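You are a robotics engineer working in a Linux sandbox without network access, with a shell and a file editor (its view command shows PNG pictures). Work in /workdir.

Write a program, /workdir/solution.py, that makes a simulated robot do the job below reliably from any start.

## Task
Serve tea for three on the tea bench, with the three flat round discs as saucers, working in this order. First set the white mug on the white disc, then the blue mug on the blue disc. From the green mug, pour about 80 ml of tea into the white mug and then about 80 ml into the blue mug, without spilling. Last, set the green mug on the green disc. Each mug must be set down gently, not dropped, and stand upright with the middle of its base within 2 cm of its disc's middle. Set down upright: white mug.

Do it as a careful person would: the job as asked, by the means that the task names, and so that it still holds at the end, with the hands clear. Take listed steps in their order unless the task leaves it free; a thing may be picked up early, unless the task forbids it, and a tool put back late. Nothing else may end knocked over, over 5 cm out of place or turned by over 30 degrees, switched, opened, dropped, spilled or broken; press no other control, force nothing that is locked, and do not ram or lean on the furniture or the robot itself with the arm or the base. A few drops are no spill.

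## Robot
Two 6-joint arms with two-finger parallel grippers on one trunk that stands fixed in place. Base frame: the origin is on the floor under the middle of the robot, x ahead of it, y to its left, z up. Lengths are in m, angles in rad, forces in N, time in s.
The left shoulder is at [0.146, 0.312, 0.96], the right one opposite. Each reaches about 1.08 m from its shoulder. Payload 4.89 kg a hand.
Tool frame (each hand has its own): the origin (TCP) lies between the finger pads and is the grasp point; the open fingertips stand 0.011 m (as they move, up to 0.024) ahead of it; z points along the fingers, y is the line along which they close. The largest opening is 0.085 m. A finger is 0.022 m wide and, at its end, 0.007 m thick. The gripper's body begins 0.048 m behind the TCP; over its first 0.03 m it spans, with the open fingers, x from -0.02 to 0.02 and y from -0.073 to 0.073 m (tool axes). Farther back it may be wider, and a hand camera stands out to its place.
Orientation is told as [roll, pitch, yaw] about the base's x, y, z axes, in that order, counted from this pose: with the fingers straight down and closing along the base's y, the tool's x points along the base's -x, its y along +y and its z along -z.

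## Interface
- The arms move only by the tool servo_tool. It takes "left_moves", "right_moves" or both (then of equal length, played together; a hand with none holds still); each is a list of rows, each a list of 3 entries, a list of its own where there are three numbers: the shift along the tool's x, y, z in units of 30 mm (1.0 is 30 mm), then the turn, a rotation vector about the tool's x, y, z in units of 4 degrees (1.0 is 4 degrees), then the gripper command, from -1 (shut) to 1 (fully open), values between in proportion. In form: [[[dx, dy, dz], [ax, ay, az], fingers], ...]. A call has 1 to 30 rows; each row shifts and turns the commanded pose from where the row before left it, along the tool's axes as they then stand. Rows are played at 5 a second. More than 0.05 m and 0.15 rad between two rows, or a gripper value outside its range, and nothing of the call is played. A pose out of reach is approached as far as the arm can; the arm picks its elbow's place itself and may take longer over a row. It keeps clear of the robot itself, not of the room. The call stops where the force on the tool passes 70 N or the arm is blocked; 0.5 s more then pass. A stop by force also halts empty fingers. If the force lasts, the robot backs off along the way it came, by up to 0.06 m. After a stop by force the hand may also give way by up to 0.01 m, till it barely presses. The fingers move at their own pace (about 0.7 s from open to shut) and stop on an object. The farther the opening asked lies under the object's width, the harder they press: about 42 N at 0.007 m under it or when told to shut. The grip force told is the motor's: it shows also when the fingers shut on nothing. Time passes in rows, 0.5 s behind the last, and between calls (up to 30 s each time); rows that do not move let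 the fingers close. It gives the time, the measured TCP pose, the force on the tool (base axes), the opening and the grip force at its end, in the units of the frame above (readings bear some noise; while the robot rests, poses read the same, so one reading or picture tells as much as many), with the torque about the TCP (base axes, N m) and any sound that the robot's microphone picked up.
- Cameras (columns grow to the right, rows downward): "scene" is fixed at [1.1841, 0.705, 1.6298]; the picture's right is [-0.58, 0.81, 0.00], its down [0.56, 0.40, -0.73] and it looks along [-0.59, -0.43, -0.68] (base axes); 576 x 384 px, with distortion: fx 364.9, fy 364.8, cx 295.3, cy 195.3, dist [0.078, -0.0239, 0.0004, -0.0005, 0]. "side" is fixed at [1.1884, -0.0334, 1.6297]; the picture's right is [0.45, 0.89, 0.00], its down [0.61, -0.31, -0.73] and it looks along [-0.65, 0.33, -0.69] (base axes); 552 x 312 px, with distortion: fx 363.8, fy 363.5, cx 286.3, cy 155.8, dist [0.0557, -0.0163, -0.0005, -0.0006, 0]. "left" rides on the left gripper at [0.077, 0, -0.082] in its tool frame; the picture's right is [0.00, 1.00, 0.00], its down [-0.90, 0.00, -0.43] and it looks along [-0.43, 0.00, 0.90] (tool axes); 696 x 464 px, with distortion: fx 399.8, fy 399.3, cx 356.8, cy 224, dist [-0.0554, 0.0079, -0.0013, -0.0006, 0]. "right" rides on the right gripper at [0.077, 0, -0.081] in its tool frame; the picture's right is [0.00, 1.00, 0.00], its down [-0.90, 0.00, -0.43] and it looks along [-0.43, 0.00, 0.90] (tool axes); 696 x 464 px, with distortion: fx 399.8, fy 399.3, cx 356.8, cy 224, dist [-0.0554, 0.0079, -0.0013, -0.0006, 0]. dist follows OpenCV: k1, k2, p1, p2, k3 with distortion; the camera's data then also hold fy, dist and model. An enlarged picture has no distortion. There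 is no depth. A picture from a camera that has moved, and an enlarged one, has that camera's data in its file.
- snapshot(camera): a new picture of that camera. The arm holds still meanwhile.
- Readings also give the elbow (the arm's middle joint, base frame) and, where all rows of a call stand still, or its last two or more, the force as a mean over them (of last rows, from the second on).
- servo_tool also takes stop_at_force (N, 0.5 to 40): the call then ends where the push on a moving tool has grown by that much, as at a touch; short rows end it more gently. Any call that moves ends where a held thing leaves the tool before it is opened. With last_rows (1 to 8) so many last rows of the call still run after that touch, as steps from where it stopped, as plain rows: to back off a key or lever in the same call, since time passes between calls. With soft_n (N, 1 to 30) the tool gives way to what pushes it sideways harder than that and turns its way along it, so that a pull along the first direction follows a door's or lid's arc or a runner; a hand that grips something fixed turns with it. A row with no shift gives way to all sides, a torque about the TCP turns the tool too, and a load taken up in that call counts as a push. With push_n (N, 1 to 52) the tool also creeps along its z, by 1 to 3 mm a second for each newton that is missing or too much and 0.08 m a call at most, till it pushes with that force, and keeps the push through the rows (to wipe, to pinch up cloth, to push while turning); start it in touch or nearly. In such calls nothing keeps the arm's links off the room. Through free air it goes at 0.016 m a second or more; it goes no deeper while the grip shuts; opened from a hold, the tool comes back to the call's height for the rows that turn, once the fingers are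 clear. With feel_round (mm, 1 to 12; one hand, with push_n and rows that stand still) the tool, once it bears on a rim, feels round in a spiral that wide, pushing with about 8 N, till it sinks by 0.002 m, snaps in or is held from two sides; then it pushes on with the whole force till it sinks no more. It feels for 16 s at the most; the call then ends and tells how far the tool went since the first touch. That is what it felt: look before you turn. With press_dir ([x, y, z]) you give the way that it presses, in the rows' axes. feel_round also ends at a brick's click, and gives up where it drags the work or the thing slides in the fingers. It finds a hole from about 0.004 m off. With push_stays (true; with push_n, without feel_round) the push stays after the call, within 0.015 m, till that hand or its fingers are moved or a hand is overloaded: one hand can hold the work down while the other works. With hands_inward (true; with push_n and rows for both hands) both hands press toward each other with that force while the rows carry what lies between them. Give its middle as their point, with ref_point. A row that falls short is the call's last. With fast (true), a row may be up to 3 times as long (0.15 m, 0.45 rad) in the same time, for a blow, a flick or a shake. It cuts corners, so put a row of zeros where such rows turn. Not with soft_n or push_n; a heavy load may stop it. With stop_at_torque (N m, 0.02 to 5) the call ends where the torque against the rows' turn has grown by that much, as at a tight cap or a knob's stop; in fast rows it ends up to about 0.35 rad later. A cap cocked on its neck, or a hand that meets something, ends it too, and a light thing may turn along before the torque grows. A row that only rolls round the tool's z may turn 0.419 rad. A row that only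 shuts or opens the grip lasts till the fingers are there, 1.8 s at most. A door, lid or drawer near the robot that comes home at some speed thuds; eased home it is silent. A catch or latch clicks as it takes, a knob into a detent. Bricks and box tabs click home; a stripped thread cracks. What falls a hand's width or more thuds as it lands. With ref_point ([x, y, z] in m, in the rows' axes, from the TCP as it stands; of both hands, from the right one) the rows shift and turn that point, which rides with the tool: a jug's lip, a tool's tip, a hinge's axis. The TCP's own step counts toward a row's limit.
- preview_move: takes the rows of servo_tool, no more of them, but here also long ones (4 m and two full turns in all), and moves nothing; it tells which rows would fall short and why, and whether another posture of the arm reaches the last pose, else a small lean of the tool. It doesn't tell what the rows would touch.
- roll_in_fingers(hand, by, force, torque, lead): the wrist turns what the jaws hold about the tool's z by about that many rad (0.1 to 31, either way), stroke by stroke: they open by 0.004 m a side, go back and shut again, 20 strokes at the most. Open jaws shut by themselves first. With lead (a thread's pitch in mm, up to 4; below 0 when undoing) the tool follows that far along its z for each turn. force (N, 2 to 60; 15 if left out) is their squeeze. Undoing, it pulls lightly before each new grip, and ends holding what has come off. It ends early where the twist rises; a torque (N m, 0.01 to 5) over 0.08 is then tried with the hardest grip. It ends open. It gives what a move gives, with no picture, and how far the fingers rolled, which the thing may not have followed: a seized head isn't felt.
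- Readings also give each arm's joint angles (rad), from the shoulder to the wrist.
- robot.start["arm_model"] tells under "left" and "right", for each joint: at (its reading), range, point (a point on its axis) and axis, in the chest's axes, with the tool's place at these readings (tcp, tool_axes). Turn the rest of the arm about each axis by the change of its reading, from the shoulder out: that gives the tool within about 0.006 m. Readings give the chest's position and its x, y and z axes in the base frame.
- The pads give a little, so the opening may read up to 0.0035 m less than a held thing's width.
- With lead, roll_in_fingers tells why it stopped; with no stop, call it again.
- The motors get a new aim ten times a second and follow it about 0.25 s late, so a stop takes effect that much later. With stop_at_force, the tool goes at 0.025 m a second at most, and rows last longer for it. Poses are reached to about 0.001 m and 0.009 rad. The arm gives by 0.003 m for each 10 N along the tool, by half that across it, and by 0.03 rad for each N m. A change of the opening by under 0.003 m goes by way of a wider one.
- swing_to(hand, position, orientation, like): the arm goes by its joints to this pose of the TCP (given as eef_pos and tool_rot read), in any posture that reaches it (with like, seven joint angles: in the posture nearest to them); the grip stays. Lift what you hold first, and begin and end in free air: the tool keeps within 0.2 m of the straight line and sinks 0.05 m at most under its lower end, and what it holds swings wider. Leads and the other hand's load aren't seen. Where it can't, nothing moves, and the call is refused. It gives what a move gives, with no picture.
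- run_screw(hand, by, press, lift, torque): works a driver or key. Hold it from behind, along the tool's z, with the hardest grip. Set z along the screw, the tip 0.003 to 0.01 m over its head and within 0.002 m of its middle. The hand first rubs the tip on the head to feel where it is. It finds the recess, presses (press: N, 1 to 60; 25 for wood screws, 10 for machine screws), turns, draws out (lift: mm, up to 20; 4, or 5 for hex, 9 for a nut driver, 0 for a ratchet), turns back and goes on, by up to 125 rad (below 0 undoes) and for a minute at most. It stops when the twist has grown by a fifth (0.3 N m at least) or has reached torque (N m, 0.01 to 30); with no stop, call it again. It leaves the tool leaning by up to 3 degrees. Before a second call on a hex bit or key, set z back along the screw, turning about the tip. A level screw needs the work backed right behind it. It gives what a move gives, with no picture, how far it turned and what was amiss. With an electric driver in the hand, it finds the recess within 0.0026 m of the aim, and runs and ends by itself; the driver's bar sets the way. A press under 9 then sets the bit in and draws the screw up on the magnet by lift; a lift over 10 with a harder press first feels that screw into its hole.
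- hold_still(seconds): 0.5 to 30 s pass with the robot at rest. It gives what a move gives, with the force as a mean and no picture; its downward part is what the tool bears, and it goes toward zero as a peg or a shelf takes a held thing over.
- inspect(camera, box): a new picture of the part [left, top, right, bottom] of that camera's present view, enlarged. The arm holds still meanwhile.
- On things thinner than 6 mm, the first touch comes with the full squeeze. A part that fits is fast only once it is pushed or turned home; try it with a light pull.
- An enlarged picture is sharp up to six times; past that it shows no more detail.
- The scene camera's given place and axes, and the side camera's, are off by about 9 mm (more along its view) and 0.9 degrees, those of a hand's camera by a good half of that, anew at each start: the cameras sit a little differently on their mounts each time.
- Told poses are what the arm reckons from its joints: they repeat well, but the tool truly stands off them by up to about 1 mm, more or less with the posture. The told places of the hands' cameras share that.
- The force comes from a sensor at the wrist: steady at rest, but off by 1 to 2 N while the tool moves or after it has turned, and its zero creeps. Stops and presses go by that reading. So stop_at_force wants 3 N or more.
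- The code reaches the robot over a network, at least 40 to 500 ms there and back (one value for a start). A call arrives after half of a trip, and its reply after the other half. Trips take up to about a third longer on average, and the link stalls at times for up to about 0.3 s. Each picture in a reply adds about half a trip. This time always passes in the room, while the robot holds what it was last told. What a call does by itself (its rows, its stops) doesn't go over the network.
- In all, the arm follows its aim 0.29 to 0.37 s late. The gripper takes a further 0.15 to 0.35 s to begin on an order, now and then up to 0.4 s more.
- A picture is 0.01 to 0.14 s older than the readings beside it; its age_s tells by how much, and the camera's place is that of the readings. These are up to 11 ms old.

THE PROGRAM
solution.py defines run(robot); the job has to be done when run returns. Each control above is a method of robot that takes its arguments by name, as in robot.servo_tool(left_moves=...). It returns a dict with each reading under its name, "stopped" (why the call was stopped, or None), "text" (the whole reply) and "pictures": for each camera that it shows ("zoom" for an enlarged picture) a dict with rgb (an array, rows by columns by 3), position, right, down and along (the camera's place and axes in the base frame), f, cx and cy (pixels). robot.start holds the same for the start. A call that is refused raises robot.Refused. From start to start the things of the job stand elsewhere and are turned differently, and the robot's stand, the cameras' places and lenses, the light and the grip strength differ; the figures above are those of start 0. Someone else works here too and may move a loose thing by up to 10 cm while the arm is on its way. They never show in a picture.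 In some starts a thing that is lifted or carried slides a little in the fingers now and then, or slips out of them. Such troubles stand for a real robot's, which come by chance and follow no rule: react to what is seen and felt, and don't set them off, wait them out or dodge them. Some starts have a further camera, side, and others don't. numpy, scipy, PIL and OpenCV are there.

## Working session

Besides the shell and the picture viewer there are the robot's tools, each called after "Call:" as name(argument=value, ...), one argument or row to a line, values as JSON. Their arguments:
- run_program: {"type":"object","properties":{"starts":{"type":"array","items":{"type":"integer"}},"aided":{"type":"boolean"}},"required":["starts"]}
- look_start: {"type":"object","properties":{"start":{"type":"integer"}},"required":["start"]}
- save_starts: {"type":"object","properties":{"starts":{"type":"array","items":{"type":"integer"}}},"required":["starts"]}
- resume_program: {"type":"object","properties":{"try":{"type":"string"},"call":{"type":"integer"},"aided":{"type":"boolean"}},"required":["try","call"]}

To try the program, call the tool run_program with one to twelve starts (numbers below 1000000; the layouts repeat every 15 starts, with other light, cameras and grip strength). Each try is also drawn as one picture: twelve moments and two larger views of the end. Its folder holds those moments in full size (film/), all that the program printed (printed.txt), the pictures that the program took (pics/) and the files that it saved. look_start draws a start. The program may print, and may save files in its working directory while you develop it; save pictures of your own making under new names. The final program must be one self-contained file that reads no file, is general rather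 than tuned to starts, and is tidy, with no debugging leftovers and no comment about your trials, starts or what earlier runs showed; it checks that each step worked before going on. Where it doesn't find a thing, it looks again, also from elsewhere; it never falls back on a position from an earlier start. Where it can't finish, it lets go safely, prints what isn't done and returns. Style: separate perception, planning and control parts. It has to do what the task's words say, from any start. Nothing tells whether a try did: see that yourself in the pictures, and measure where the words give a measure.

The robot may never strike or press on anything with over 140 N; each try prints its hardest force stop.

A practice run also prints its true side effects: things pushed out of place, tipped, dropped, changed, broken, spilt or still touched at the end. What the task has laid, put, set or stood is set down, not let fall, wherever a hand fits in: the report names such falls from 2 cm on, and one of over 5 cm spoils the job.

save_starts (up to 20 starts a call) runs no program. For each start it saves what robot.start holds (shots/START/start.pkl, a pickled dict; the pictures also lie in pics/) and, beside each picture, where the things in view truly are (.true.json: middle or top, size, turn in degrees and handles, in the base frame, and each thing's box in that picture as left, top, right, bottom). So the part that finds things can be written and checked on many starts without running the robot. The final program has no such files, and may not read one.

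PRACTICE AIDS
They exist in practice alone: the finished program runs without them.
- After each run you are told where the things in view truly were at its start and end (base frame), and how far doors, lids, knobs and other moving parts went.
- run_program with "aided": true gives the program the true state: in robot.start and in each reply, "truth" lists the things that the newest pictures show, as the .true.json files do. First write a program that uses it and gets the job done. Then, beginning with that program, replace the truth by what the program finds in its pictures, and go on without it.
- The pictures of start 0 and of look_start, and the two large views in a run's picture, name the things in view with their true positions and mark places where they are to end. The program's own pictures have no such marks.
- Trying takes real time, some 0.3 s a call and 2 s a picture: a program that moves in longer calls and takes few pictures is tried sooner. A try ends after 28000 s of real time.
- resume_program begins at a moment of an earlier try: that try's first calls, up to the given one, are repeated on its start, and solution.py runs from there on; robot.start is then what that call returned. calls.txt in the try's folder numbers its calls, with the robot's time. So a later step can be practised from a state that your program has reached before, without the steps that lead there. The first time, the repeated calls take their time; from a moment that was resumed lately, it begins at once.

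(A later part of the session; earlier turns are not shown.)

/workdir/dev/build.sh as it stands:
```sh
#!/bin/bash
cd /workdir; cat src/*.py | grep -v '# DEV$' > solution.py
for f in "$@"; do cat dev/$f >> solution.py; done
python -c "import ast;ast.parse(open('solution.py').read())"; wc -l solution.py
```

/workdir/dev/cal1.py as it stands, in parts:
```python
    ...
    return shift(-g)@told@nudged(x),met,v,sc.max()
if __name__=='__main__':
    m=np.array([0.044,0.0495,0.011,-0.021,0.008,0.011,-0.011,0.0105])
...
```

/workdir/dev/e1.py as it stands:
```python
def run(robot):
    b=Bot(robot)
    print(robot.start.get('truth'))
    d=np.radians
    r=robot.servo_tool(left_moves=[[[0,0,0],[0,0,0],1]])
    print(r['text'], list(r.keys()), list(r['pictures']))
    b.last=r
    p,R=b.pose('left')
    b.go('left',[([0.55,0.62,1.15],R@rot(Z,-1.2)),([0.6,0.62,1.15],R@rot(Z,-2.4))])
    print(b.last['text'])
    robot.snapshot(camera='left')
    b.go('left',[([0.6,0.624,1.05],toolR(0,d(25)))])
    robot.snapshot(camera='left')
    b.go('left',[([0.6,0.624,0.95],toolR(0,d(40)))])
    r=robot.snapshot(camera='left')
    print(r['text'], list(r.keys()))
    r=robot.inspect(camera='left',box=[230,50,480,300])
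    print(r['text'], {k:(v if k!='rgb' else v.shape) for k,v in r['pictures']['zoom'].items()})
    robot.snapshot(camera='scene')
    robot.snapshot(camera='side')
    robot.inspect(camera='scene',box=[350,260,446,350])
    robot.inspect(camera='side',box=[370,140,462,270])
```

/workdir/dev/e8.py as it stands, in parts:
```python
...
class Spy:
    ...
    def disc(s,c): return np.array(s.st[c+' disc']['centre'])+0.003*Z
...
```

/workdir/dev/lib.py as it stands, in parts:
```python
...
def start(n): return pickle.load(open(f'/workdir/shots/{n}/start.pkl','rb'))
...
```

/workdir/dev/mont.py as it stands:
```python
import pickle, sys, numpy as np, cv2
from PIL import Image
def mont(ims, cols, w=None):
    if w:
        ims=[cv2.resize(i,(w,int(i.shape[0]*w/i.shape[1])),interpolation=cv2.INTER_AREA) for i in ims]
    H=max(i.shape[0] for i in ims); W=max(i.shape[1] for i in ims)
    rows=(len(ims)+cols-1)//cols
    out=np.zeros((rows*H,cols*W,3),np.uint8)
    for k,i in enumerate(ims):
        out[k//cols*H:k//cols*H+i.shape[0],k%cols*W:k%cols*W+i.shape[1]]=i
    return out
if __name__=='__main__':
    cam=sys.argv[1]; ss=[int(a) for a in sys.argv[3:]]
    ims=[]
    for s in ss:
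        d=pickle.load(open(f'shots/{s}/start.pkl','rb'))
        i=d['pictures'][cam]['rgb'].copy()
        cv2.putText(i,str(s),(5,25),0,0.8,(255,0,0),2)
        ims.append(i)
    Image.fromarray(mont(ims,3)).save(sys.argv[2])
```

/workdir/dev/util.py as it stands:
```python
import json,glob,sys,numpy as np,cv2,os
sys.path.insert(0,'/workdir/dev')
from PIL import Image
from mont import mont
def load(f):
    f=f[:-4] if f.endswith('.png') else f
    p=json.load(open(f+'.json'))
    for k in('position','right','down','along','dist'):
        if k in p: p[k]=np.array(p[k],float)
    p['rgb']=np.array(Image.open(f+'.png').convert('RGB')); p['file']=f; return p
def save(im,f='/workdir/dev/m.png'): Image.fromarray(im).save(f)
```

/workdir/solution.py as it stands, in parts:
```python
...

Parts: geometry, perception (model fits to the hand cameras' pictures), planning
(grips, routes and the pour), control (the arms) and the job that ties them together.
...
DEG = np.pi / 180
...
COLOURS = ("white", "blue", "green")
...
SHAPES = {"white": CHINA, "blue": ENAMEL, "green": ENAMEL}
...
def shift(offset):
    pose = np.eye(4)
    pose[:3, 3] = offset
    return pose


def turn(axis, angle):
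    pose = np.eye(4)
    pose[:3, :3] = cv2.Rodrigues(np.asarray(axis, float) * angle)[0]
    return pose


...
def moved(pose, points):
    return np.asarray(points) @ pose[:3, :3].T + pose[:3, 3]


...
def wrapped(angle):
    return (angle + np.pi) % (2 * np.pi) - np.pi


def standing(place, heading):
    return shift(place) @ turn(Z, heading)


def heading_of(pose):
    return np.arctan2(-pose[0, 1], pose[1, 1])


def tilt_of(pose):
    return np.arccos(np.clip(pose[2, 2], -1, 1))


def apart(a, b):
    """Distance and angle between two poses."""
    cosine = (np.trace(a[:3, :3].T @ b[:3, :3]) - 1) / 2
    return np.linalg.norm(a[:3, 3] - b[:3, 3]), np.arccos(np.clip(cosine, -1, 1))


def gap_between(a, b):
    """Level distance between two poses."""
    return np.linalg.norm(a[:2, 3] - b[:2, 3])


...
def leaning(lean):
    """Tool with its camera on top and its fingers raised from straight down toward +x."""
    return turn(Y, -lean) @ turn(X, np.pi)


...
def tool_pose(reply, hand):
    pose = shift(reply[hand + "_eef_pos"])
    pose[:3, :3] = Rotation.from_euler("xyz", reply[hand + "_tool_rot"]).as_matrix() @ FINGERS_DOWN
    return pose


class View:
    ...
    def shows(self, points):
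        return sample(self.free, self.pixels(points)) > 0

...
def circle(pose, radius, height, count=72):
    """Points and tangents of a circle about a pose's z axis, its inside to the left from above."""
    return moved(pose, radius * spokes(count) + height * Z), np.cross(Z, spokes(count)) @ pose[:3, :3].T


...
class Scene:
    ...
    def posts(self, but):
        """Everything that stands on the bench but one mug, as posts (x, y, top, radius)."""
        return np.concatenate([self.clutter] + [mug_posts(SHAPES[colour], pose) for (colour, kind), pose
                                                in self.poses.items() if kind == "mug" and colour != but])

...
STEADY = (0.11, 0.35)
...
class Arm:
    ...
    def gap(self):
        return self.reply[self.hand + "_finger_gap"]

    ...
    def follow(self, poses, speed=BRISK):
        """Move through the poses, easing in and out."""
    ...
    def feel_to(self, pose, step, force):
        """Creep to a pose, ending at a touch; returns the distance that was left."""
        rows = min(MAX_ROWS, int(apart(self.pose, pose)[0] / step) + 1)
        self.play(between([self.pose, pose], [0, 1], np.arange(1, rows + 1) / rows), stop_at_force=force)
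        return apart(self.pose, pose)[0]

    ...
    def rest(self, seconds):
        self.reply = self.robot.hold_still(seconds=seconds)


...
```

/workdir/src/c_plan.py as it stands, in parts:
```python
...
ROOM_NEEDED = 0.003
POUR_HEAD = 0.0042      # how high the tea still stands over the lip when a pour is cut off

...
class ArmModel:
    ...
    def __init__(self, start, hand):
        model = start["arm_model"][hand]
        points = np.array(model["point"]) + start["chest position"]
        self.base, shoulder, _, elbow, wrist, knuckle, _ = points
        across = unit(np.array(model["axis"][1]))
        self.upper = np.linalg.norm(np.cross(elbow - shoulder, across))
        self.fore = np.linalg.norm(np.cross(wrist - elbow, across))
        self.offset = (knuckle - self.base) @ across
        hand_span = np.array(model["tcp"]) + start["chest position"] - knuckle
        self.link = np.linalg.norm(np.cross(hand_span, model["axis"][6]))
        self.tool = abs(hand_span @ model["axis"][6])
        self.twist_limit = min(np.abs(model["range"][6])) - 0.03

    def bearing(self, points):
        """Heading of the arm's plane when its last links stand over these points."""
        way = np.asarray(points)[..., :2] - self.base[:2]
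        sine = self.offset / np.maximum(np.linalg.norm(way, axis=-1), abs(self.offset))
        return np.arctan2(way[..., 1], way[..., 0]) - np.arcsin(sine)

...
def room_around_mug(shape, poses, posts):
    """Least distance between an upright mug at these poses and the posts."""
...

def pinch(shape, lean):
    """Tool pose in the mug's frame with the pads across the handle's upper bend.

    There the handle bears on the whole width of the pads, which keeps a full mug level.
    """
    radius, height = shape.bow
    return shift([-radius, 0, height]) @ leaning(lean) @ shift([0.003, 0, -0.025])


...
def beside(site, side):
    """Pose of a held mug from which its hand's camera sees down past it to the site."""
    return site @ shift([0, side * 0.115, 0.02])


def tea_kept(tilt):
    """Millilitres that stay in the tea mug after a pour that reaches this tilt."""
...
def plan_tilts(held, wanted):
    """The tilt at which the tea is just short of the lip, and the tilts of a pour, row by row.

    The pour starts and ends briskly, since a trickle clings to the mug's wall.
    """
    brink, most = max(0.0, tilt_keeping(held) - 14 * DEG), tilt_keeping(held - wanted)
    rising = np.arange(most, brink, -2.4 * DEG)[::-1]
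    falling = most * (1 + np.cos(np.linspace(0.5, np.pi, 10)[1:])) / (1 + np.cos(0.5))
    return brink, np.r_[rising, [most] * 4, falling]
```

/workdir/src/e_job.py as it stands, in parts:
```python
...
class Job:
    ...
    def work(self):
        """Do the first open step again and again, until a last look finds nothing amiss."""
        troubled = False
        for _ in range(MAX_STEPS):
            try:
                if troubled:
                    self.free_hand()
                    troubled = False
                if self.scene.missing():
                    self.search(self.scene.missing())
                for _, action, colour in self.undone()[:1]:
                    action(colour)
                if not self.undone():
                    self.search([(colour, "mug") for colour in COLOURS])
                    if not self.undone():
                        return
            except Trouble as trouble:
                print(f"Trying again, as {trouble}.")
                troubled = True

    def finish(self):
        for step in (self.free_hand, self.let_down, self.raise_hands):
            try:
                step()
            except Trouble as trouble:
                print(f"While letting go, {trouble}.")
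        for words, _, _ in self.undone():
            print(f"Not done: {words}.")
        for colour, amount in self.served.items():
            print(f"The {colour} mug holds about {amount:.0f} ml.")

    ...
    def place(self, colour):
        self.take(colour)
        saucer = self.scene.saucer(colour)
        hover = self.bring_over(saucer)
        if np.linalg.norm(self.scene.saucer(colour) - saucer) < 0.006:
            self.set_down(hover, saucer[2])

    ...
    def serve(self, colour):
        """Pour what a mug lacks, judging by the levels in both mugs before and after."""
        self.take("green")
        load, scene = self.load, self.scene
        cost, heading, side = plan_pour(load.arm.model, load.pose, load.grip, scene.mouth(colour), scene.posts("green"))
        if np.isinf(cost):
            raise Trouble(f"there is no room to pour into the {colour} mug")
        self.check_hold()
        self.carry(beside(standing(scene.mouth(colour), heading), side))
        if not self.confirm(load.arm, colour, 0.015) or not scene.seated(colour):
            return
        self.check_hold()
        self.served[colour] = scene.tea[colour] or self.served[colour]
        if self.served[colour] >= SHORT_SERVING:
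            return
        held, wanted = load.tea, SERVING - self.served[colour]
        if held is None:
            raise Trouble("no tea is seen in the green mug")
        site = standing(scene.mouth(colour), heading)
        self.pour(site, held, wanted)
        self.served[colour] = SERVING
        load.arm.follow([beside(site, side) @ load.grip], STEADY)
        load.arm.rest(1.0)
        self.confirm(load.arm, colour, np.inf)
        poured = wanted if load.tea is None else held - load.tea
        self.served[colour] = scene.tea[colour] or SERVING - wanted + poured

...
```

```bash
cd /workdir && python - <<'EOF'
s=open('src/c_plan.py').read()
s=s.replace('''def pinch(''','''def plan_view(model, place, point):
    """Tool pose that looks ahead and down, with this point of the hand (a pose) at the place."""
    heading = min(0.0, model.bearing(place) - 15 * DEG)
    return standing(place, heading) @ leaning(50 * DEG) @ shift(-point[:3, 3])


def pinch(''').replace("POUR_HEAD = 0.0042","POUR_HEAD = 0.0038")
open('src/c_plan.py','w').write(s)
s=open('src/e_job.py').read()
s=s.replace('''        load.arm.follow([beside(site, side) @ load.grip], STEADY)
        load.arm.rest(1.0)
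''','''        load.arm.rest(1.0)      # the last drops fall into the mug
        load.arm.follow([beside(site, side) @ load.grip], STEADY)
''')
open('src/e_job.py','w').write(s)
EOF
dev/build.sh; cat > dev/dry3.py <<'EOF'
import sys,pickle,time,glob; sys.path.insert(0,'/workdir'); sys.path.insert(0,'/workdir/dev')
import numpy as np, solution as S, dry2
from solution import *
from util import load
def tmug(t,c):
    h=(t['yaw']-180)*DEG; o=0.019 if c=='white' else 0.016
    return standing([t['centre'][0]+o*np.cos(h),t['centre'][1]+o*np.sin(h),0.8],wrapped(h))
class World(dry2.Fake):
    def __init__(s,n,seed=None):
        super().__init__(n); s.n=n; T=s.start['truth']; s.rng=np.random.default_rng(seed); s.seed=seed; s.ev=[]
        mugs=sorted([t for t in T if 'mug' in t['name']],key=lambda t:(t['name']!='mug',t['centre'][1])); discs=sorted([t for t in T if 'disc' in t['name']],key=lambda t:t['centre'][1])
        s.mug={c:tmug(m,c) for c,m in zip(COLOURS,mugs)}; s.disc={c:shift([*d['centre'][:2],.806]) for c,d in zip(COLOURS,discs)}
        s.tea={'white':0,'blue':0,'green':220}; s.held=None; s.pics=0; s.calls=0
    def servo_tool(s,**kw):
        h='left' if 'left_moves' in kw else 'right'; stopped=None; s.calls+=1
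        for row in kw[h+'_moves']:
            super().servo_tool(**{h+'_moves':[row]}); s.cur['clock']-=0.7; T=tool_pose(s.cur,h); gap=(row[2]+1)/2*.085
            if s.held and s.held[0]==h:
                _,c,g=s.held; s.mug[c]=T@np.linalg.inv(g)
                if gap>0.02: s.held=None; s.ev.append('down'+(' HIGH' if s.mug[c][2,3]>.81 else ''))
                else:
                    gap=0.013; t=tilt_of(s.mug[c])
                    if c=='green' and t>0.1 and tea_kept(t)<s.tea[c]:
                        o=min(('white','blue'),key=lambda o:gap_between(s.mug[o],s.mug[c]@shift([.04,0,.08]))); s.tea[o]+=s.tea[c]-tea_kept(t); s.tea[c]=tea_kept(t)
                    floor=.806 if any(gap_between(d,s.mug[c])<.08 for d in s.disc.values()) else .8
                    if 'stop_at_force' in kw and s.mug[c][2,3]<floor: stopped='touch'
                    if s.seed is not None and s.rng.random()<0.004 and s.mug[c][2,3]<.83 and s.mug[c][0,3]>.63:
                        s.held=None; gap=0; s.mug[c]=standing([*s.mug[c][:2,3],floor],heading_of(s.mug[c])+s.rng.normal()*.1); stopped='left the tool'; s.ev.append('SLIP')
                    elif s.seed is not None and s.rng.random()<0.005:
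                        s.held=(h,c,g@turn(Y,s.rng.uniform(0,.3))@shift([0.003,0,-.003])); s.ev.append('SLIDE')
            elif gap<0.01:
                for c in COLOURS:
                    if np.linalg.norm(moved(s.mug[c],[-.07,0,.07])-T[:3,3])<0.015: s.held=(h,c,np.linalg.inv(s.mug[c])@T); gap=.013; s.ev.append(f'{c}:{h[0]}{np.arccos(-T[2,2])/DEG:.0f}/{wrapped(heading_of(T)+np.pi-heading_of(s.mug[c]))/DEG:.0f}'); s.held=(h,c,pinch(SHAPES[c],np.arccos(-T[2,2])))
            elif s.seed is not None and s.rng.random()<0.004:
                c=s.rng.choice(COLOURS); a=s.rng.uniform(0,7); new=shift(s.rng.uniform(.03,.1)*np.array([np.cos(a),np.sin(a),0]))@s.mug[c]; new[2,3]=.8
                if len(s.job.scene.spots) and new[0,3]>.63 and room_around_mug(SHAPES[c],new[None],s.job.scene.posts(c))>.02 and min(gap_between(d,new) for d in s.disc.values())>.1: s.mug[c]=new; s.ev.append('MOVE '+c)
            s.cur[h+'_finger_gap']=gap
            if stopped: break
        s.cur['stopped']=stopped; s.cur['clock']+=0.9
        return s.cur
    def snapshot(s,camera):
        p=dict(s.start['pictures'][camera]); C=tool_pose(s.cur,camera)@s.job.cameras[camera].told
        p['right'],p['down'],p['along'],p['position']=C[:3].T
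        fs=sorted(glob.glob(f'/workdir/runs/009_start{s.n}/pics/*{camera}.png'))
        p['rgb']=load(fs[1])['rgb'] if fs and s.pics<2 else np.full_like(p['rgb'],200)
        s.pics+=1; return {'pictures':{camera:p}}
def go(n,seed=None):
    W=World(n,seed)
    ok=lambda v,P,near,reach,r,z,f: P if np.abs(P[:2,3]-near[:2]).max()<reach and v.shows(circle(P,r,z)[0]).mean()>f else None
    S.fit_mount=lambda p,t:t; S.find_bench=lambda v:0.8
    S.find_mug=lambda v,c,near,reach,old=None: ok(v,W.mug[c],near,reach,.04,.08,.6)
    S.find_disc=lambda v,c,near,reach: ok(v,W.disc[c],near,reach,.05,0,.35)
    S.find_held=lambda v,sh,g: W.mug[W.held[1]]
    S.tea_volume=lambda v,sh,P: W.tea[min(COLOURS,key=lambda c:apart(P,W.mug[c])[0])] or None
    S.print=lambda t: W.ev.append('['+t.replace('Trying again, as ','')+']') if 'holds about' not in t else None
    t0=time.time(); W.job=j=Job(W)
    try: j.work()
    except NotFound as e: print('NOTFOUND',e)
    j.finish()
    good=all(gap_between(W.mug[c],W.disc[c])<.015 for c in COLOURS) and all(abs(W.tea[c]-80)<13 for c in COLOURS[:2])
    print(n,seed,'OK ' if good else 'FAIL','clock %.0f pics %d calls %d cpu %.0f'%(W.cur['clock'],W.pics,W.calls,time.time()-t0),' '.join(W.ev)[:900],flush=True)
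if __name__=='__main__':
    for a in sys.argv[1:]: go(*map(int,a.split(':')))
EOF
cd dev; time python dry3.py 0 1 2 3 4 5 6 7 8 9 10 11 12 13 14 2>&1 | cut -c1-400 | head -50
```

```text
1261 solution.py
Traceback (most recent call last):
  File "/workdir/dev/dry3.py", line 63, in <module>
    for a in sys.argv[1:]: go(*map(int,a.split(':')))
                           ~~^^^^^^^^^^^^^^^^^^^^^^^^
  File "/workdir/dev/dry3.py", line 57, in go
    try: j.work()
         ~~~~~~^^
  File "/workdir/solution.py", line 1016, in work
    action(colour)
    ~~~~~~^^^^^^^^
  File "/workdir/solution.py", line 1228, in serve
    self.pour(site, held, wanted)
    ~~~~~~~~~^^^^^^^^^^^^^^^^^^^^
  File "/workdir/solution.py", line 1243, in pour
    load.arm.go([pouring(site, tilt) @ load.grip for tilt in tilts])
    ~~~~~~~~~~~^^^^^^^^^^^^^^^^^^^^^^^^^^^^^^^^^^^^^^^^^^^^^^^^^^^^^
  File "/workdir/solution.py", line 894, in go
    stopped = self.play(poses)
  File "/workdir/solution.py", line 885, in play
    self.reply = self.robot.servo_tool(**{self.hand + "_moves": [rows[k] for k in part]}, **options)
                 ~~~~~~~~~~~~~~~~~~~~~^^^^^^^^^^^^^^^^^^^^^^^^^^^^^^^^^^^^^^^^^^^^^^^^^^^^^^^^^^^^^^
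  File "/workdir/dev/dry3.py", line 17, in servo_tool
    super().servo_tool(**{h+'_moves':[row]}); s.cur['clock']-=0.7; T=tool_pose(s.cur,h); gap=(row[2]+1)/2*.085
    ~~~~~~~~~~~~~~~~~~^^^^^^^^^^^^^^^^^^^^^^
  File "/workdir/dev/dry2.py", line 21, in servo_tool
    assert np.linalg.norm(dd)*.03<=0.05 and np.radians(np.linalg.norm(a)*4)<=(0.419 if roll else 0.15),(dd,a)
           ^^^^^^^^^^^^^^^^^^^^^^^^^^^^^^^^^^^^^^^^^^^^^^^^^^^^^^^^^^^^^^^^^^^^^^^^^^^^^^^^^^^^^^^^^^^
AssertionError: ([-0.44175, 0.0, 0.172861], [-0.0, 2.47474, 0.0])
real	0m1.019s
user	0m1.165s
sys	0m0.047s
```

```bash
cd /workdir && python - <<'EOF'
s=open('src/c_plan.py').read()
s=s.replace("    falling = most * (1 + np.cos(np.linspace(0.5, np.pi, 10)[1:])) / (1 + np.cos(0.5))\n","    falling = most * (1 - np.cumsum([2, 4, 4, 4, 4, 4, 4, 4, 4, 3, 2, 1]) / 40)\n")
open('src/c_plan.py','w').write(s)
EOF
dev/build.sh; cd dev; time python dry3.py 0 1 2 3 4 5 6 7 8 9 10 11 12 13 14 2>&1 | cut -c1-400 | head -50
```

```text
1261 solution.py
0 None OK  clock 126 pics 25 calls 48 cpu 1 white:r50/-0 down blue:l50/-0 down green:l50/0 down
1 None OK  clock 140 pics 25 calls 50 cpu 1 white:l50/0 down blue:l50/-3 down green:l50/0 down
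2 None OK  clock 145 pics 25 calls 51 cpu 1 white:l50/0 down blue:l50/-3 down green:l58/0 down
3 None OK  clock 141 pics 25 calls 50 cpu 1 white:r50/0 down blue:l50/-0 down green:l50/-0 down
4 None OK  clock 144 pics 25 calls 51 cpu 1 white:l50/-0 down blue:l50/0 down green:l50/-0 down
5 None OK  clock 140 pics 25 calls 50 cpu 1 white:l50/0 down blue:l50/-6 down green:l50/-0 down
6 None OK  clock 129 pics 25 calls 48 cpu 1 white:r50/0 down blue:r50/0 down green:l50/-0 down
7 None OK  clock 132 pics 25 calls 49 cpu 1 white:r50/0 down blue:l50/0 down green:l50/-0 down
8 None OK  clock 140 pics 25 calls 50 cpu 1 white:l50/-0 down blue:l50/0 down green:l50/-0 down
9 None OK  clock 131 pics 25 calls 49 cpu 1 white:r50/0 down blue:l50/-9 down green:l50/-0 down
10 None OK  clock 152 pics 25 calls 52 cpu 1 white:l50/-0 down blue:r50/-0 down green:l50/0 down
11 None OK  clock 152 pics 25 calls 54 cpu 1 white:l50/0 down blue:r50/-0 down green:l50/0 down
12 None OK  clock 172 pics 27 calls 58 cpu 1 white:l50/0 down blue:r50/-0 down green:l58/0 down
13 None OK  clock 158 pics 25 calls 55 cpu 1 white:l50/-0 down blue:r50/0 down green:l58/0 down
14 None OK  clock 137 pics 25 calls 49 cpu 1 white:r50/0 down blue:r50/-0 down green:l58/-0 down
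real	0m17.584s
user	0m17.435s
sys	0m0.287s
```

```bash
cd /workdir && cat > dev/spy.py <<'EOF'


import time, json, sys
class Spy:
    def __init__(s,robot):
        s.r=robot; s.start=robot.start; s.Refused=robot.Refused; s.f=open('log.txt','w'); s.clock=0; s.n=0; s.T={}; s.recs=[]
        s.truth(robot.start)
    def log(s,*a): print(s.n,s.clock,*a,file=s.f,flush=True)
    def truth(s,r):
        for t in r.get('truth',[]):
            if 'mug' not in t['name'] and 'disc' not in t['name']: continue
            old=s.T.setdefault(t['name'],[])
            if not any(np.linalg.norm(np.subtract(o['centre'],t['centre']))<0.002 and abs(o['tilt']-t['tilt'])<2 for o in old[-6:]):
                old.append(t); s.log('      truth',t['name'],t['centre'],t['yaw'],t['tilt'])
    def servo_tool(s,**k):
        h='left' if 'left_moves' in k else 'right'; s.n+=1
        r=s.r.servo_tool(**k); s.clock=r['clock']
        f=sys._getframe(); names=[]
        while f and f.f_code.co_name not in('work','run'): names.append(f.f_code.co_name); f=f.f_back
        s.log(h,'/'.join(n for n in names[::-1] if n not in('servo_tool','play','go')),len(k[h+'_moves']),r[h+'_eef_pos'],'gap',r[h+'_finger_gap'],r[h+'_finger_force'],r[h+'_ft_force'],r['stopped'] or '',*[l for l in r['text'].split('\n') if 'sound' in l or 'heard' in l])
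        s.truth(r); return r
    def hold_still(s,**k): s.n+=1; return s.r.hold_still(**k)
    def snapshot(s,**k): s.n+=1; r=s.r.snapshot(**k); s.truth(r); return r
    def inspect(s,**k): s.n+=1; return s.r.inspect(**k)
_run,_look,_pour=run,Job.look,Job.pour
def look(self,arm,*a,**k):
    view,seen=_look(self,arm,*a,**k); L=self.load; R=arm.robot
    R.recs.append(dict(n=R.n,hand=arm.hand,gap=arm.gap,held=L and L.colour,grip=L and L.grip.tolist(),poses={' '.join(k):v.tolist() for k,v in self.scene.poses.items()})); json.dump(R.recs,open('recs.json','w'))
    R.log('  LOOK bench',self.scene.bench and round(self.scene.bench,4),*[c[0]+k[0]+str((self.scene.poses[c,k][:3,3]*1000).round().astype(int)) for c,k in sorted(seen)],{c:round(t,1) for c,t in self.scene.tea.items() if t})
    if L:
        d=np.linalg.inv(L.pinch)@L.grip
        R.log('  HELD',L.colour,(d[:3,3]*1000).round(1),(Rotation.from_matrix(d[:3,:3]).as_rotvec()/DEG).round(1),'tea',L.tea and round(L.tea,1))
    return view,seen
Job.look=look
def run(robot): _run(Spy(robot))
EOF
dev/build.sh spy.py
```

```text
1296 solution.py
```

Call:
run_program(
  starts=[2,4,8,12],
  aided=true,
)

```text
start 2: the program ran to its end; ended at 223 s after 116 calls; force stops 0; side effects: none; picture: runs/010_start2/film.png
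truly, at the start (base frame, m): mug middle [0.896, -0.041, 0.847], turned 180.0 degrees; wear disc middle [0.671, -0.097, 0.803], turned -143.0 degrees; enamel mug middle [0.864, 0.371, 0.84], turned 180.0 degrees; wear disc middle [0.64, 0.188, 0.803], turned 175.0 degrees; enamel mug middle [0.809, 0.491, 0.84], turned 180.0 degrees; wear disc middle [0.641, 0.584, 0.803], turned -36.0 degrees
truly, at the end (base frame, m): mug middle [0.651, -0.096, 0.853], turned 180.0 degrees; wear disc middle [0.671, -0.097, 0.803], turned -143.0 degrees; enamel mug middle [0.624, 0.193, 0.846], turned 159.0 degrees; wear disc middle [0.64, 0.188, 0.803], turned 175.0 degrees; enamel mug middle [0.628, 0.584, 0.846], turned 179.0 degrees; wear disc middle [0.641, 0.584, 0.803], turned -36.0 degrees
truly, parts that move: kettle switch turns from 0 (shut) to 14 (open) degrees: 0 at the start, 0 to 0 on the way, 0 at the end; kettle lid turns from 0 (shut) to 82 (open) degrees: -0 at the start, -0 to -0 on the way, -0 at the end; microwave door turns from 0 (shut) to 100 (open) degrees: 0 at the start, 0 to 0 on the way, 0 at the end; tea things drawer slides from 0 (shut) to 429 (open) mm: 0 at the start, 0 to 0 on the way, 0 at the end; spoons drawer slides from 0 (shut) to 429 (open) mm: 0 at the start, 0 to 0 on the way, 0 at the end; tea towels drawer slides from 0 (shut) to 429 (open) mm: -0 at the start, -0 to -0 on the way, -0 at the end
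Trying again, as the white mug is not seen where it was.
Trying again, as the green mug has slid in the fingers.
The white mug holds about 74 ml.
The blue mug holds about 74 ml.

start 4: the program ran to its end; ended at 169 s after 86 calls; force stops 0; side effects: spilled 7 ml or g; something was spilt; picture: runs/010_start4/film.png
truly, at the start (base frame, m): mug middle [0.797, -0.105, 0.847], turned 180.0 degrees; wear disc middle [0.689, 0.057, 0.803], turned 9.0 degrees; enamel mug middle [1.013, 0.522, 0.84], turned 180.0 degrees; wear disc middle [0.791, 0.224, 0.803], turned 173.0 degrees; enamel mug middle [0.896, 0.689, 0.84], turned 180.0 degrees; wear disc middle [0.689, 0.601, 0.803], turned 140.0 degrees
truly, at the end (base frame, m): mug middle [0.673, 0.059, 0.853], turned 180.0 degrees; wear disc middle [0.689, 0.057, 0.803], turned 9.0 degrees; enamel mug middle [0.776, 0.227, 0.846], turned 164.0 degrees; wear disc middle [0.791, 0.224, 0.803], turned 173.0 degrees; enamel mug middle [0.675, 0.6, 0.846], turned 178.0 degrees; wear disc middle [0.689, 0.601, 0.803], turned 140.0 degrees
truly, parts that move: kettle switch turns from 0 (shut) to 14 (open) degrees: 0 at the start, 0 to 0 on the way, 0 at the end; microwave door turns from 0 (shut) to 100 (open) degrees: 0 at the start, 0 to 0 on the way, 0 at the end; kettle lid turns from 0 (shut) to 82 (open) degrees: -0 at the start, -0 to -0 on the way, -0 at the end; tea things drawer slides from 0 (shut) to 429 (open) mm: 0 at the start, 0 to 0 on the way, 0 at the end; lunch box lid turns from 0 (shut) to 105 (open) degrees: -0 at the start, -0 to -0 on the way, -0 at the end; spoons drawer slides from 0 (shut) to 429 (open) mm: 0 at the start, 0 to 0 on the way, 0 at the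 end; tea towels drawer slides from 0 (shut) to 429 (open) mm: -0 at the start, -0 to -0 on the way, -0 at the end
The white mug holds about 80 ml.
The blue mug holds about 71 ml.

start 8: the program ran to its end; ended at 185 s after 93 calls; force stops 0; side effects: none; picture: runs/010_start8/film.png
truly, at the start (base frame, m): mug middle [0.817, 0.161, 0.847], turned 180.0 degrees; wear disc middle [0.686, 0.055, 0.803], turned -17.0 degrees; enamel mug middle [0.914, 0.431, 0.84], turned -180.0 degrees; wear disc middle [0.646, 0.222, 0.803], turned -64.0 degrees; enamel mug middle [0.776, 0.647, 0.84], turned 180.0 degrees; wear disc middle [0.756, 0.504, 0.803], turned 9.0 degrees
truly, at the end (base frame, m): mug middle [0.668, 0.055, 0.853], turned 178.0 degrees; wear disc middle [0.686, 0.055, 0.803], turned -17.0 degrees; enamel mug middle [0.63, 0.226, 0.846], turned 162.0 degrees; wear disc middle [0.646, 0.222, 0.803], turned -64.0 degrees; enamel mug middle [0.739, 0.506, 0.846], turned -180.0 degrees; wear disc middle [0.756, 0.504, 0.803], turned 9.0 degrees
truly, parts that move: kettle switch turns from 0 (shut) to 14 (open) degrees: 0 at the start, 0 to 0 on the way, 0 at the end; kettle lid turns from 0 (shut) to 82 (open) degrees: -0 at the start, -0 to -0 on the way, -0 at the end; spoons drawer slides from 0 (shut) to 429 (open) mm: 0 at the start, 0 to 0 on the way, 0 at the end; tea towels drawer slides from 0 (shut) to 429 (open) mm: -0 at the start, -0 to -0 on the way, -0 at the end; lunch box lid turns from 0 (shut) to 105 (open) degrees: -0 at the start, -0 to -0 on the way, -0 at the end
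The white mug holds about 81 ml.
The blue mug holds about 74 ml.

start 12: the program ran to its end; ended at 183 s after 81 calls; force stops 0; side effects: spilled 5 ml or g; something was spilt; picture: runs/010_start12/film.png
truly, at the start (base frame, m): mug middle [0.872, -0.099, 0.847], turned 180.0 degrees; wear disc middle [0.657, -0.186, 0.803], turned 146.0 degrees; enamel mug middle [0.848, 0.23, 0.84], turned -180.0 degrees; wear disc middle [0.706, 0.3, 0.803], turned 51.0 degrees; enamel mug middle [0.887, 0.44, 0.84], turned 180.0 degrees; wear disc middle [0.735, 0.643, 0.803], turned -59.0 degrees
truly, at the end (base frame, m): mug middle [0.638, -0.185, 0.853], turned -179.0 degrees; wear disc middle [0.657, -0.186, 0.803], turned 146.0 degrees; enamel mug middle [0.692, 0.301, 0.846], turned 178.0 degrees; wear disc middle [0.706, 0.3, 0.803], turned 51.0 degrees; enamel mug middle [0.719, 0.642, 0.846], turned 179.0 degrees; wear disc middle [0.735, 0.643, 0.803], turned -59.0 degrees
truly, parts that move: kettle switch turns from 0 (shut) to 14 (open) degrees: 0 at the start, 0 to 0 on the way, 0 at the end; kettle lid turns from 0 (shut) to 82 (open) degrees: -0 at the start, -0 to -0 on the way, -0 at the end; microwave door turns from 0 (shut) to 100 (open) degrees: 0 at the start, 0 to 0 on the way, 0 at the end; tea things drawer slides from 0 (shut) to 429 (open) mm: 0 at the start, 0 to 0 on the way, 0 at the end; spoons drawer slides from 0 (shut) to 429 (open) mm: 0 at the start, 0 to 0 on the way, 0 at the end; tea towels drawer slides from 0 (shut) to 429 (open) mm: -0 at the start, -0 to -0 on the way, -0 at the end; lunch box lid turns from 0 (shut) to 105 (open) degrees: -0 at the start, -0 to -0 on the way, -0 at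 the end
The white mug holds about 69 ml.
The blue mug holds about 73 ml.
```

```bash
cd /workdir && ls && ls runs | tail -20 && wc -l src/*.py && cat src/c_plan.py
```

```text
dev
pics
runs
shots
solution.py
src
start0
006_start0
007_start0
008_start0
008_start15
009_start1
009_start10
009_start11
009_start12
009_start2
009_start3
009_start4
009_start5
009_start6
009_start7
009_start8
009_start9
010_start12
010_start2
010_start4
010_start8
  132 src/a_common.py
  442 src/b_see.py
  268 src/c_plan.py
  101 src/d_control.py
  324 src/e_job.py
 1267 total


# ---------------------------------------------------------------------------
# Planning
# ---------------------------------------------------------------------------

CARRY_LIFT = 0.019      # a carried mug's base over the bench
STAND_OFF = 0.05        # the open hand waits this far back from a handle
ROOM_WANTED = 0.025     # passing closer than this to anything costs extra
ROOM_NEEDED = 0.003
POUR_HEAD = 0.0038      # how high the tea still stands over the lip when a pour is cut off

# The hand as balls (x, y, z, radius) in the tool frame: fingers, knuckles, body, wrist, camera.
HAND_BALLS = np.array(
    [(0, side * y, z, r) for side in (-1, 1)
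     for y, z, r in ((0.026, 0.008, 0.014), (0.030, -0.012, 0.016), (0.042, -0.034, 0.018),
                     (0.045, -0.060, 0.021), (0.018, -0.045, 0.021))]
    + [(0, 0, z, 0.039) for z in (-0.095, -0.125, -0.16, -0.2, -0.245)]
    + [(0.082, 0, -0.092, 0.03)])


class ArmModel:
    """Closed-form posture of a six-joint arm with an offset wrist, elbow up."""

    def __init__(self, start, hand):
        model = start["arm_model"][hand]
        points = np.array(model["point"]) + start["chest position"]
        self.base, shoulder, _, elbow, wrist, knuckle, _ = points
        across = unit(np.array(model["axis"][1]))
        self.upper = np.linalg.norm(np.cross(elbow - shoulder, across))
        self.fore = np.linalg.norm(np.cross(wrist - elbow, across))
        self.offset = (knuckle - self.base) @ across
        hand_span = np.array(model["tcp"]) + start["chest position"] - knuckle
        self.link = np.linalg.norm(np.cross(hand_span, model["axis"][6]))
        self.tool = abs(hand_span @ model["axis"][6])
        self.twist_limit = min(np.abs(model["range"][6])) - 0.03

    def bearing(self, points):
        """Heading of the arm's plane when its last links stand over these points."""
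        way = np.asarray(points)[..., :2] - self.base[:2]
        sine = self.offset / np.maximum(np.linalg.norm(way, axis=-1), abs(self.offset))
        return np.arctan2(way[..., 1], way[..., 0]) - np.arcsin(sine)

    def posture(self, tools):
        """For tool poses: reach to spare (below 0: out of range), last joint's angle, wrist balls."""
        tools = np.asarray(tools).reshape(-1, 4, 4)
        along = tools[:, :3, 2]
        flange = tools[:, :3, 3] - self.tool * along
        bearing = self.bearing(flange)
        across = np.stack([-np.sin(bearing), np.cos(bearing), 0 * bearing], axis=1)
        link = np.cross(along, across)
        bend = np.linalg.norm(link, axis=1)
        knuckle = flange - self.link * unit(link)
        wrist = knuckle - self.offset * across
        span = np.linalg.norm(wrist - self.base, axis=1)
        twist = np.arctan2(np.sum(link * tools[:, :3, 1], axis=1),
                           -np.sum(link * tools[:, :3, 0], axis=1))
        spare = np.minimum(self.upper + self.fore - 0.006 - span, span - 0.17)
        spare[(np.abs(twist) > self.twist_limit) | (bend < 0.4)] = -1.0
        centres = np.stack([knuckle, (knuckle + wrist) / 2, wrist], axis=1)
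        return spare, twist, np.concatenate([centres, np.full((len(tools), 3, 1), 0.05)], axis=2)

    def twisted(self, tool, twist):
        """The tool pose rolled about its own axis so that the last joint stands at twist."""
        return tool @ turn(Z, twist - self.posture(tool)[1][0])

    def strain(self, tools, posts):
        """Cost of passing through these tool poses; infinite if out of range or in collision."""
        tools = np.asarray(tools)
        spare, twist, wrist = self.posture(tools)
        if spare.min() < 0 or np.ptp(twist) > np.pi:
            return np.inf
        balls = np.concatenate([placed_balls(tools, HAND_BALLS), wrist], axis=1)
        return crowding(room_around(balls, posts)) + 40 * max(0.0, 0.04 - spare.min())


def placed_balls(poses, balls):
    centres = np.einsum("nij,bj->nbi", poses[:, :3, :3], balls[:, :3]) + poses[:, None, :3, 3]
    return np.concatenate([centres, np.broadcast_to(balls[:, 3:], (len(poses), len(balls), 1))], 2)


def mug_posts(shape, pose):
    """A standing mug as upright posts (x, y, top, radius): its body and its handle."""
    posts = [(0, 0, shape.height, shape.radius)]
    posts += [(0.004 - radius, 0, height, 0.008) for radius, height in shape.handle[1::2]]
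    return placed_balls(pose[None], np.array(posts))[0]


def posts_near(balls, posts):
    low, high = balls[..., :2].min(axis=(0, 1)), balls[..., :2].max(axis=(0, 1))
    return posts[np.all((posts[:, :2] > low - 0.13) & (posts[:, :2] < high + 0.13), axis=1)]


def room_around(balls, posts):
    """Least distance between balls (x, y, z, radius) and posts (x, y, top, radius)."""
    balls = balls.reshape(-1, 1, 4)
    posts = posts_near(balls, posts)
    aside = np.maximum(np.linalg.norm(balls[..., :2] - posts[:, :2], axis=2) - posts[:, 3], 0)
    above = np.maximum(balls[..., 2] - posts[:, 2], 0)
    return (np.hypot(aside, above) - balls[..., 3]).min(initial=np.inf)


def room_around_mug(shape, poses, posts):
    """Least distance between an upright mug at these poses and the posts."""
    parts = placed_balls(poses, np.array([(0, 0, 0, shape.radius), (-0.06, 0, 0.015, 0.016)]))
    parts = parts.reshape(-1, 1, 4)
    posts = posts_near(parts, posts)
    aside = np.linalg.norm(parts[..., :2] - posts[:, :2], axis=2) - posts[:, 3] - parts[..., 3]
    return np.maximum(aside, parts[..., 2] - posts[:, 2]).min(initial=np.inf)


def crowding(room):
    return np.inf if room < ROOM_NEEDED else 4 * max(0.0, 1 - room / ROOM_WANTED) ** 2


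def plan_view(model, place, point):
    """Tool pose that looks ahead and down, with this point of the hand (a pose) at the place."""
    heading = min(0.0, model.bearing(place) - 15 * DEG)
    return standing(place, heading) @ leaning(50 * DEG) @ shift(-point[:3, 3])


def pinch(shape, lean):
    """Tool pose in the mug's frame with the pads across the handle's upper bend.

    There the handle bears on the whole width of the pads, which keeps a full mug level.
    """
    radius, height = shape.bow
    return shift([-radius, 0, height]) @ leaning(lean) @ shift([0.003, 0, -0.025])


def backed_off(tool, distance=STAND_OFF):
    return tool @ shift([0, 0, -distance])


def way_in(tool):
    return [backed_off(tool, distance) for distance in (STAND_OFF, STAND_OFF / 2, 0)]


def overlook(tool):
    """Where the open hand first stops to look at a mug that it is to take with this tool pose."""
    return shift(0.08 * Z) @ backed_off(tool)


def headings_at(model, place, mug):
    """Headings that a held mug can take at a place without the wrist passing its end stop."""
    side = np.sign(wrapped(heading_of(mug) - model.bearing(mug[:3, 3])))
    return model.bearing(place) + side * np.arange(12, 80, 6) * DEG


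def plan_set_down(model, mug, grip, place, posts):
    """Best (cost, heading) to stand a held mug on a place."""
    return min((model.strain(way_in(standing(place, heading) @ grip), posts) + abs(heading), heading)
               for heading in headings_at(model, place, mug))


def plan_spot(model, shape, mug, grip, spots, posts):
    """The nearest of the spots with room to stand a held mug on, or None."""
    for spot in spots[np.argsort(np.linalg.norm(spots - mug[:3, 3], axis=1))]:
        if room_around_mug(shape, standing(spot, heading_of(mug))[None], posts) > ROOM_WANTED \
                and plan_set_down(model, mug, grip, spot, posts)[0] < 2:
            return spot
    return None


def plan_pour(model, mug, grip, mouth, posts):
    """Best (cost, heading, side) to pour into a mouth and to look into it from beside."""
    options = []
    for heading, side in product(headings_at(model, mouth, mug), (-1, 1)):
        site = standing(mouth, heading)
        poses = np.array([beside(site, side)] + [pouring(site, tilt * DEG) for tilt in (0, 25, 45, 68)])
        cost = model.strain(poses @ grip, posts) + crowding(room_around_mug(ENAMEL, poses[:1], posts) + 0.005)
        options.append((cost + abs(heading) + 2 * gap_between(poses[0], mug), heading, side))
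    return min(options)


def plan_grip(models, shape, mug, place, mouths, posts):
    """Choose (hand, lean, swing) to take a mug to a place, pouring into the mouths on the way.

    Swing turns the hand about the mug's axis; the closing fingers turn the mug along.
    """
    options = []
    for (hand, model), lean, swing in product(models.items(), (50, 42, 34, 26, 58),
                                              (0, -3, 3, -6, 6, -9, 9, -13, 13)):
        held = mug @ turn(Z, swing * DEG)
        grip = pinch(shape, lean * DEG)
        cost = abs(lean - 50) / 16 + abs(swing) / 8
        cost += model.strain(way_in(held @ grip) + [overlook(held @ grip), shift(CARRY_LIFT * Z) @ held @ grip], posts)
        options.append((cost, hand, lean * DEG, swing * DEG))
    best, choice = np.inf, None
    for cost, hand, lean, swing in sorted(options):
        if cost >= best:
            break
        held, grip = mug @ turn(Z, swing), pinch(shape, lean)
        cost += plan_set_down(models[hand], held, grip, place, posts)[0] / 2
        cost += sum(plan_pour(models[hand], held, grip, mouth, posts)[0] for mouth in mouths) / 2
        if cost < best:
            best, choice = cost, (hand, lean, swing)
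    return choice


def plan_carry(model, shape, grip, start, goal, posts):
    """Upright mug poses from start to goal: round the posts if there is room, else over them."""
    a, b = start[:3, 3], goal[:3, 3]
    sides = [wrapped(heading_of(pose) - model.bearing(pose[:3, 3])) for pose in (start, goal)]
    lanes = min(a[0], b[0]) - np.arange(0, 0.21, 0.04)
    detours = [[]] + [[(x, a[1]), (x, b[1])] for x in lanes]
    detours += [[(a[:2] + b[:2]) / 2 + step] for step in product(np.arange(-0.2, 0.21, 0.05), repeat=2)]
    tightest = min(room_around_mug(shape, pose[None], posts) for pose in (start, goal))
    bonus = max(0.0, 2 * ROOM_NEEDED - tightest)
    low = min(a[2], b[2])
    best, route = np.inf, None
    for level, detour in product(sorted({low, max(a[2], b[2]), low + 0.1}), detours):
        corners = np.array([a] + [(*xy, level) for xy in (a[:2], *detour, b[:2])] + [b])
        marks = np.r_[0, np.cumsum(np.linalg.norm(np.diff(corners, axis=0), axis=1) + 1e-6)]
        cost = 3 * marks[-1] + 10 * (level - low)
        if cost >= best:
            continue
        steps = np.linspace(0, marks[-1], int(marks[-1] / 0.012) + 2)
        places = np.stack([np.interp(steps, marks, corners[:, k]) for k in range(3)], axis=1)
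        headings = model.bearing(places) + np.interp(steps, marks[[1, -2]], sides)
        poses = np.array([standing(*pair) for pair in zip(places, headings)])
        cost += crowding(room_around_mug(shape, poses, posts) + bonus)
        if cost < best:
            cost += model.strain(poses @ grip, posts)
        if cost < best:
            best, route = cost, poses
    return route


def pouring(site, tilt):
    """Pose of the tea mug tilted over a mouth (site: the mouth's middle, x along the pour).

    The whole mug stays above the mouth's plane. The lip stands a little past the middle,
    as a thin stream creeps back along the wall before it falls.
    """
    lip = np.array([ENAMEL.radius, 0, ENAMEL.height])
    over = 0.006 + ENAMEL.height * np.cos(tilt)
    return site @ shift([0.008, 0, over]) @ turn(Y, tilt) @ shift(-lip)


def beside(site, side):
    """Pose of a held mug from which its hand's camera sees down past it to the site."""
    return site @ shift([0, side * 0.115, 0.02])


def tea_kept(tilt):
    """Millilitres that stay in the tea mug after a pour that reaches this tilt."""
    heights, step = np.linspace(ENAMEL.floor, ENAMEL.height, 150, endpoint=False, retstep=True)
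    radii = ENAMEL.bore_at(heights)
    surface = ENAMEL.height + POUR_HEAD / np.cos(tilt)
    wet = np.arccos(np.clip((ENAMEL.rim - (surface - heights - step / 2) / np.tan(tilt)) / radii, -1, 1))
    return 1e6 * step * np.sum(radii ** 2 * (wet - np.sin(wet) * np.cos(wet)))


def tilt_keeping(millilitres):
    tilts = np.arange(80, 2, -0.5) * DEG
    return np.interp(millilitres, [tea_kept(tilt) for tilt in tilts], tilts)


def plan_tilts(held, wanted):
    """The tilt at which the tea is just short of the lip, and the tilts of a pour, row by row.

    The pour starts and ends briskly, since a trickle clings to the mug's wall.
    """
    brink, most = max(0.0, tilt_keeping(held) - 14 * DEG), tilt_keeping(held - wanted)
    rising = np.arange(most, brink, -2.4 * DEG)[::-1]
    falling = most * (1 - np.cumsum([2, 4, 4, 4, 4, 4, 4, 4, 4, 3, 2, 1]) / 40)
    return brink, np.r_[rising, [most] * 4, falling]
```

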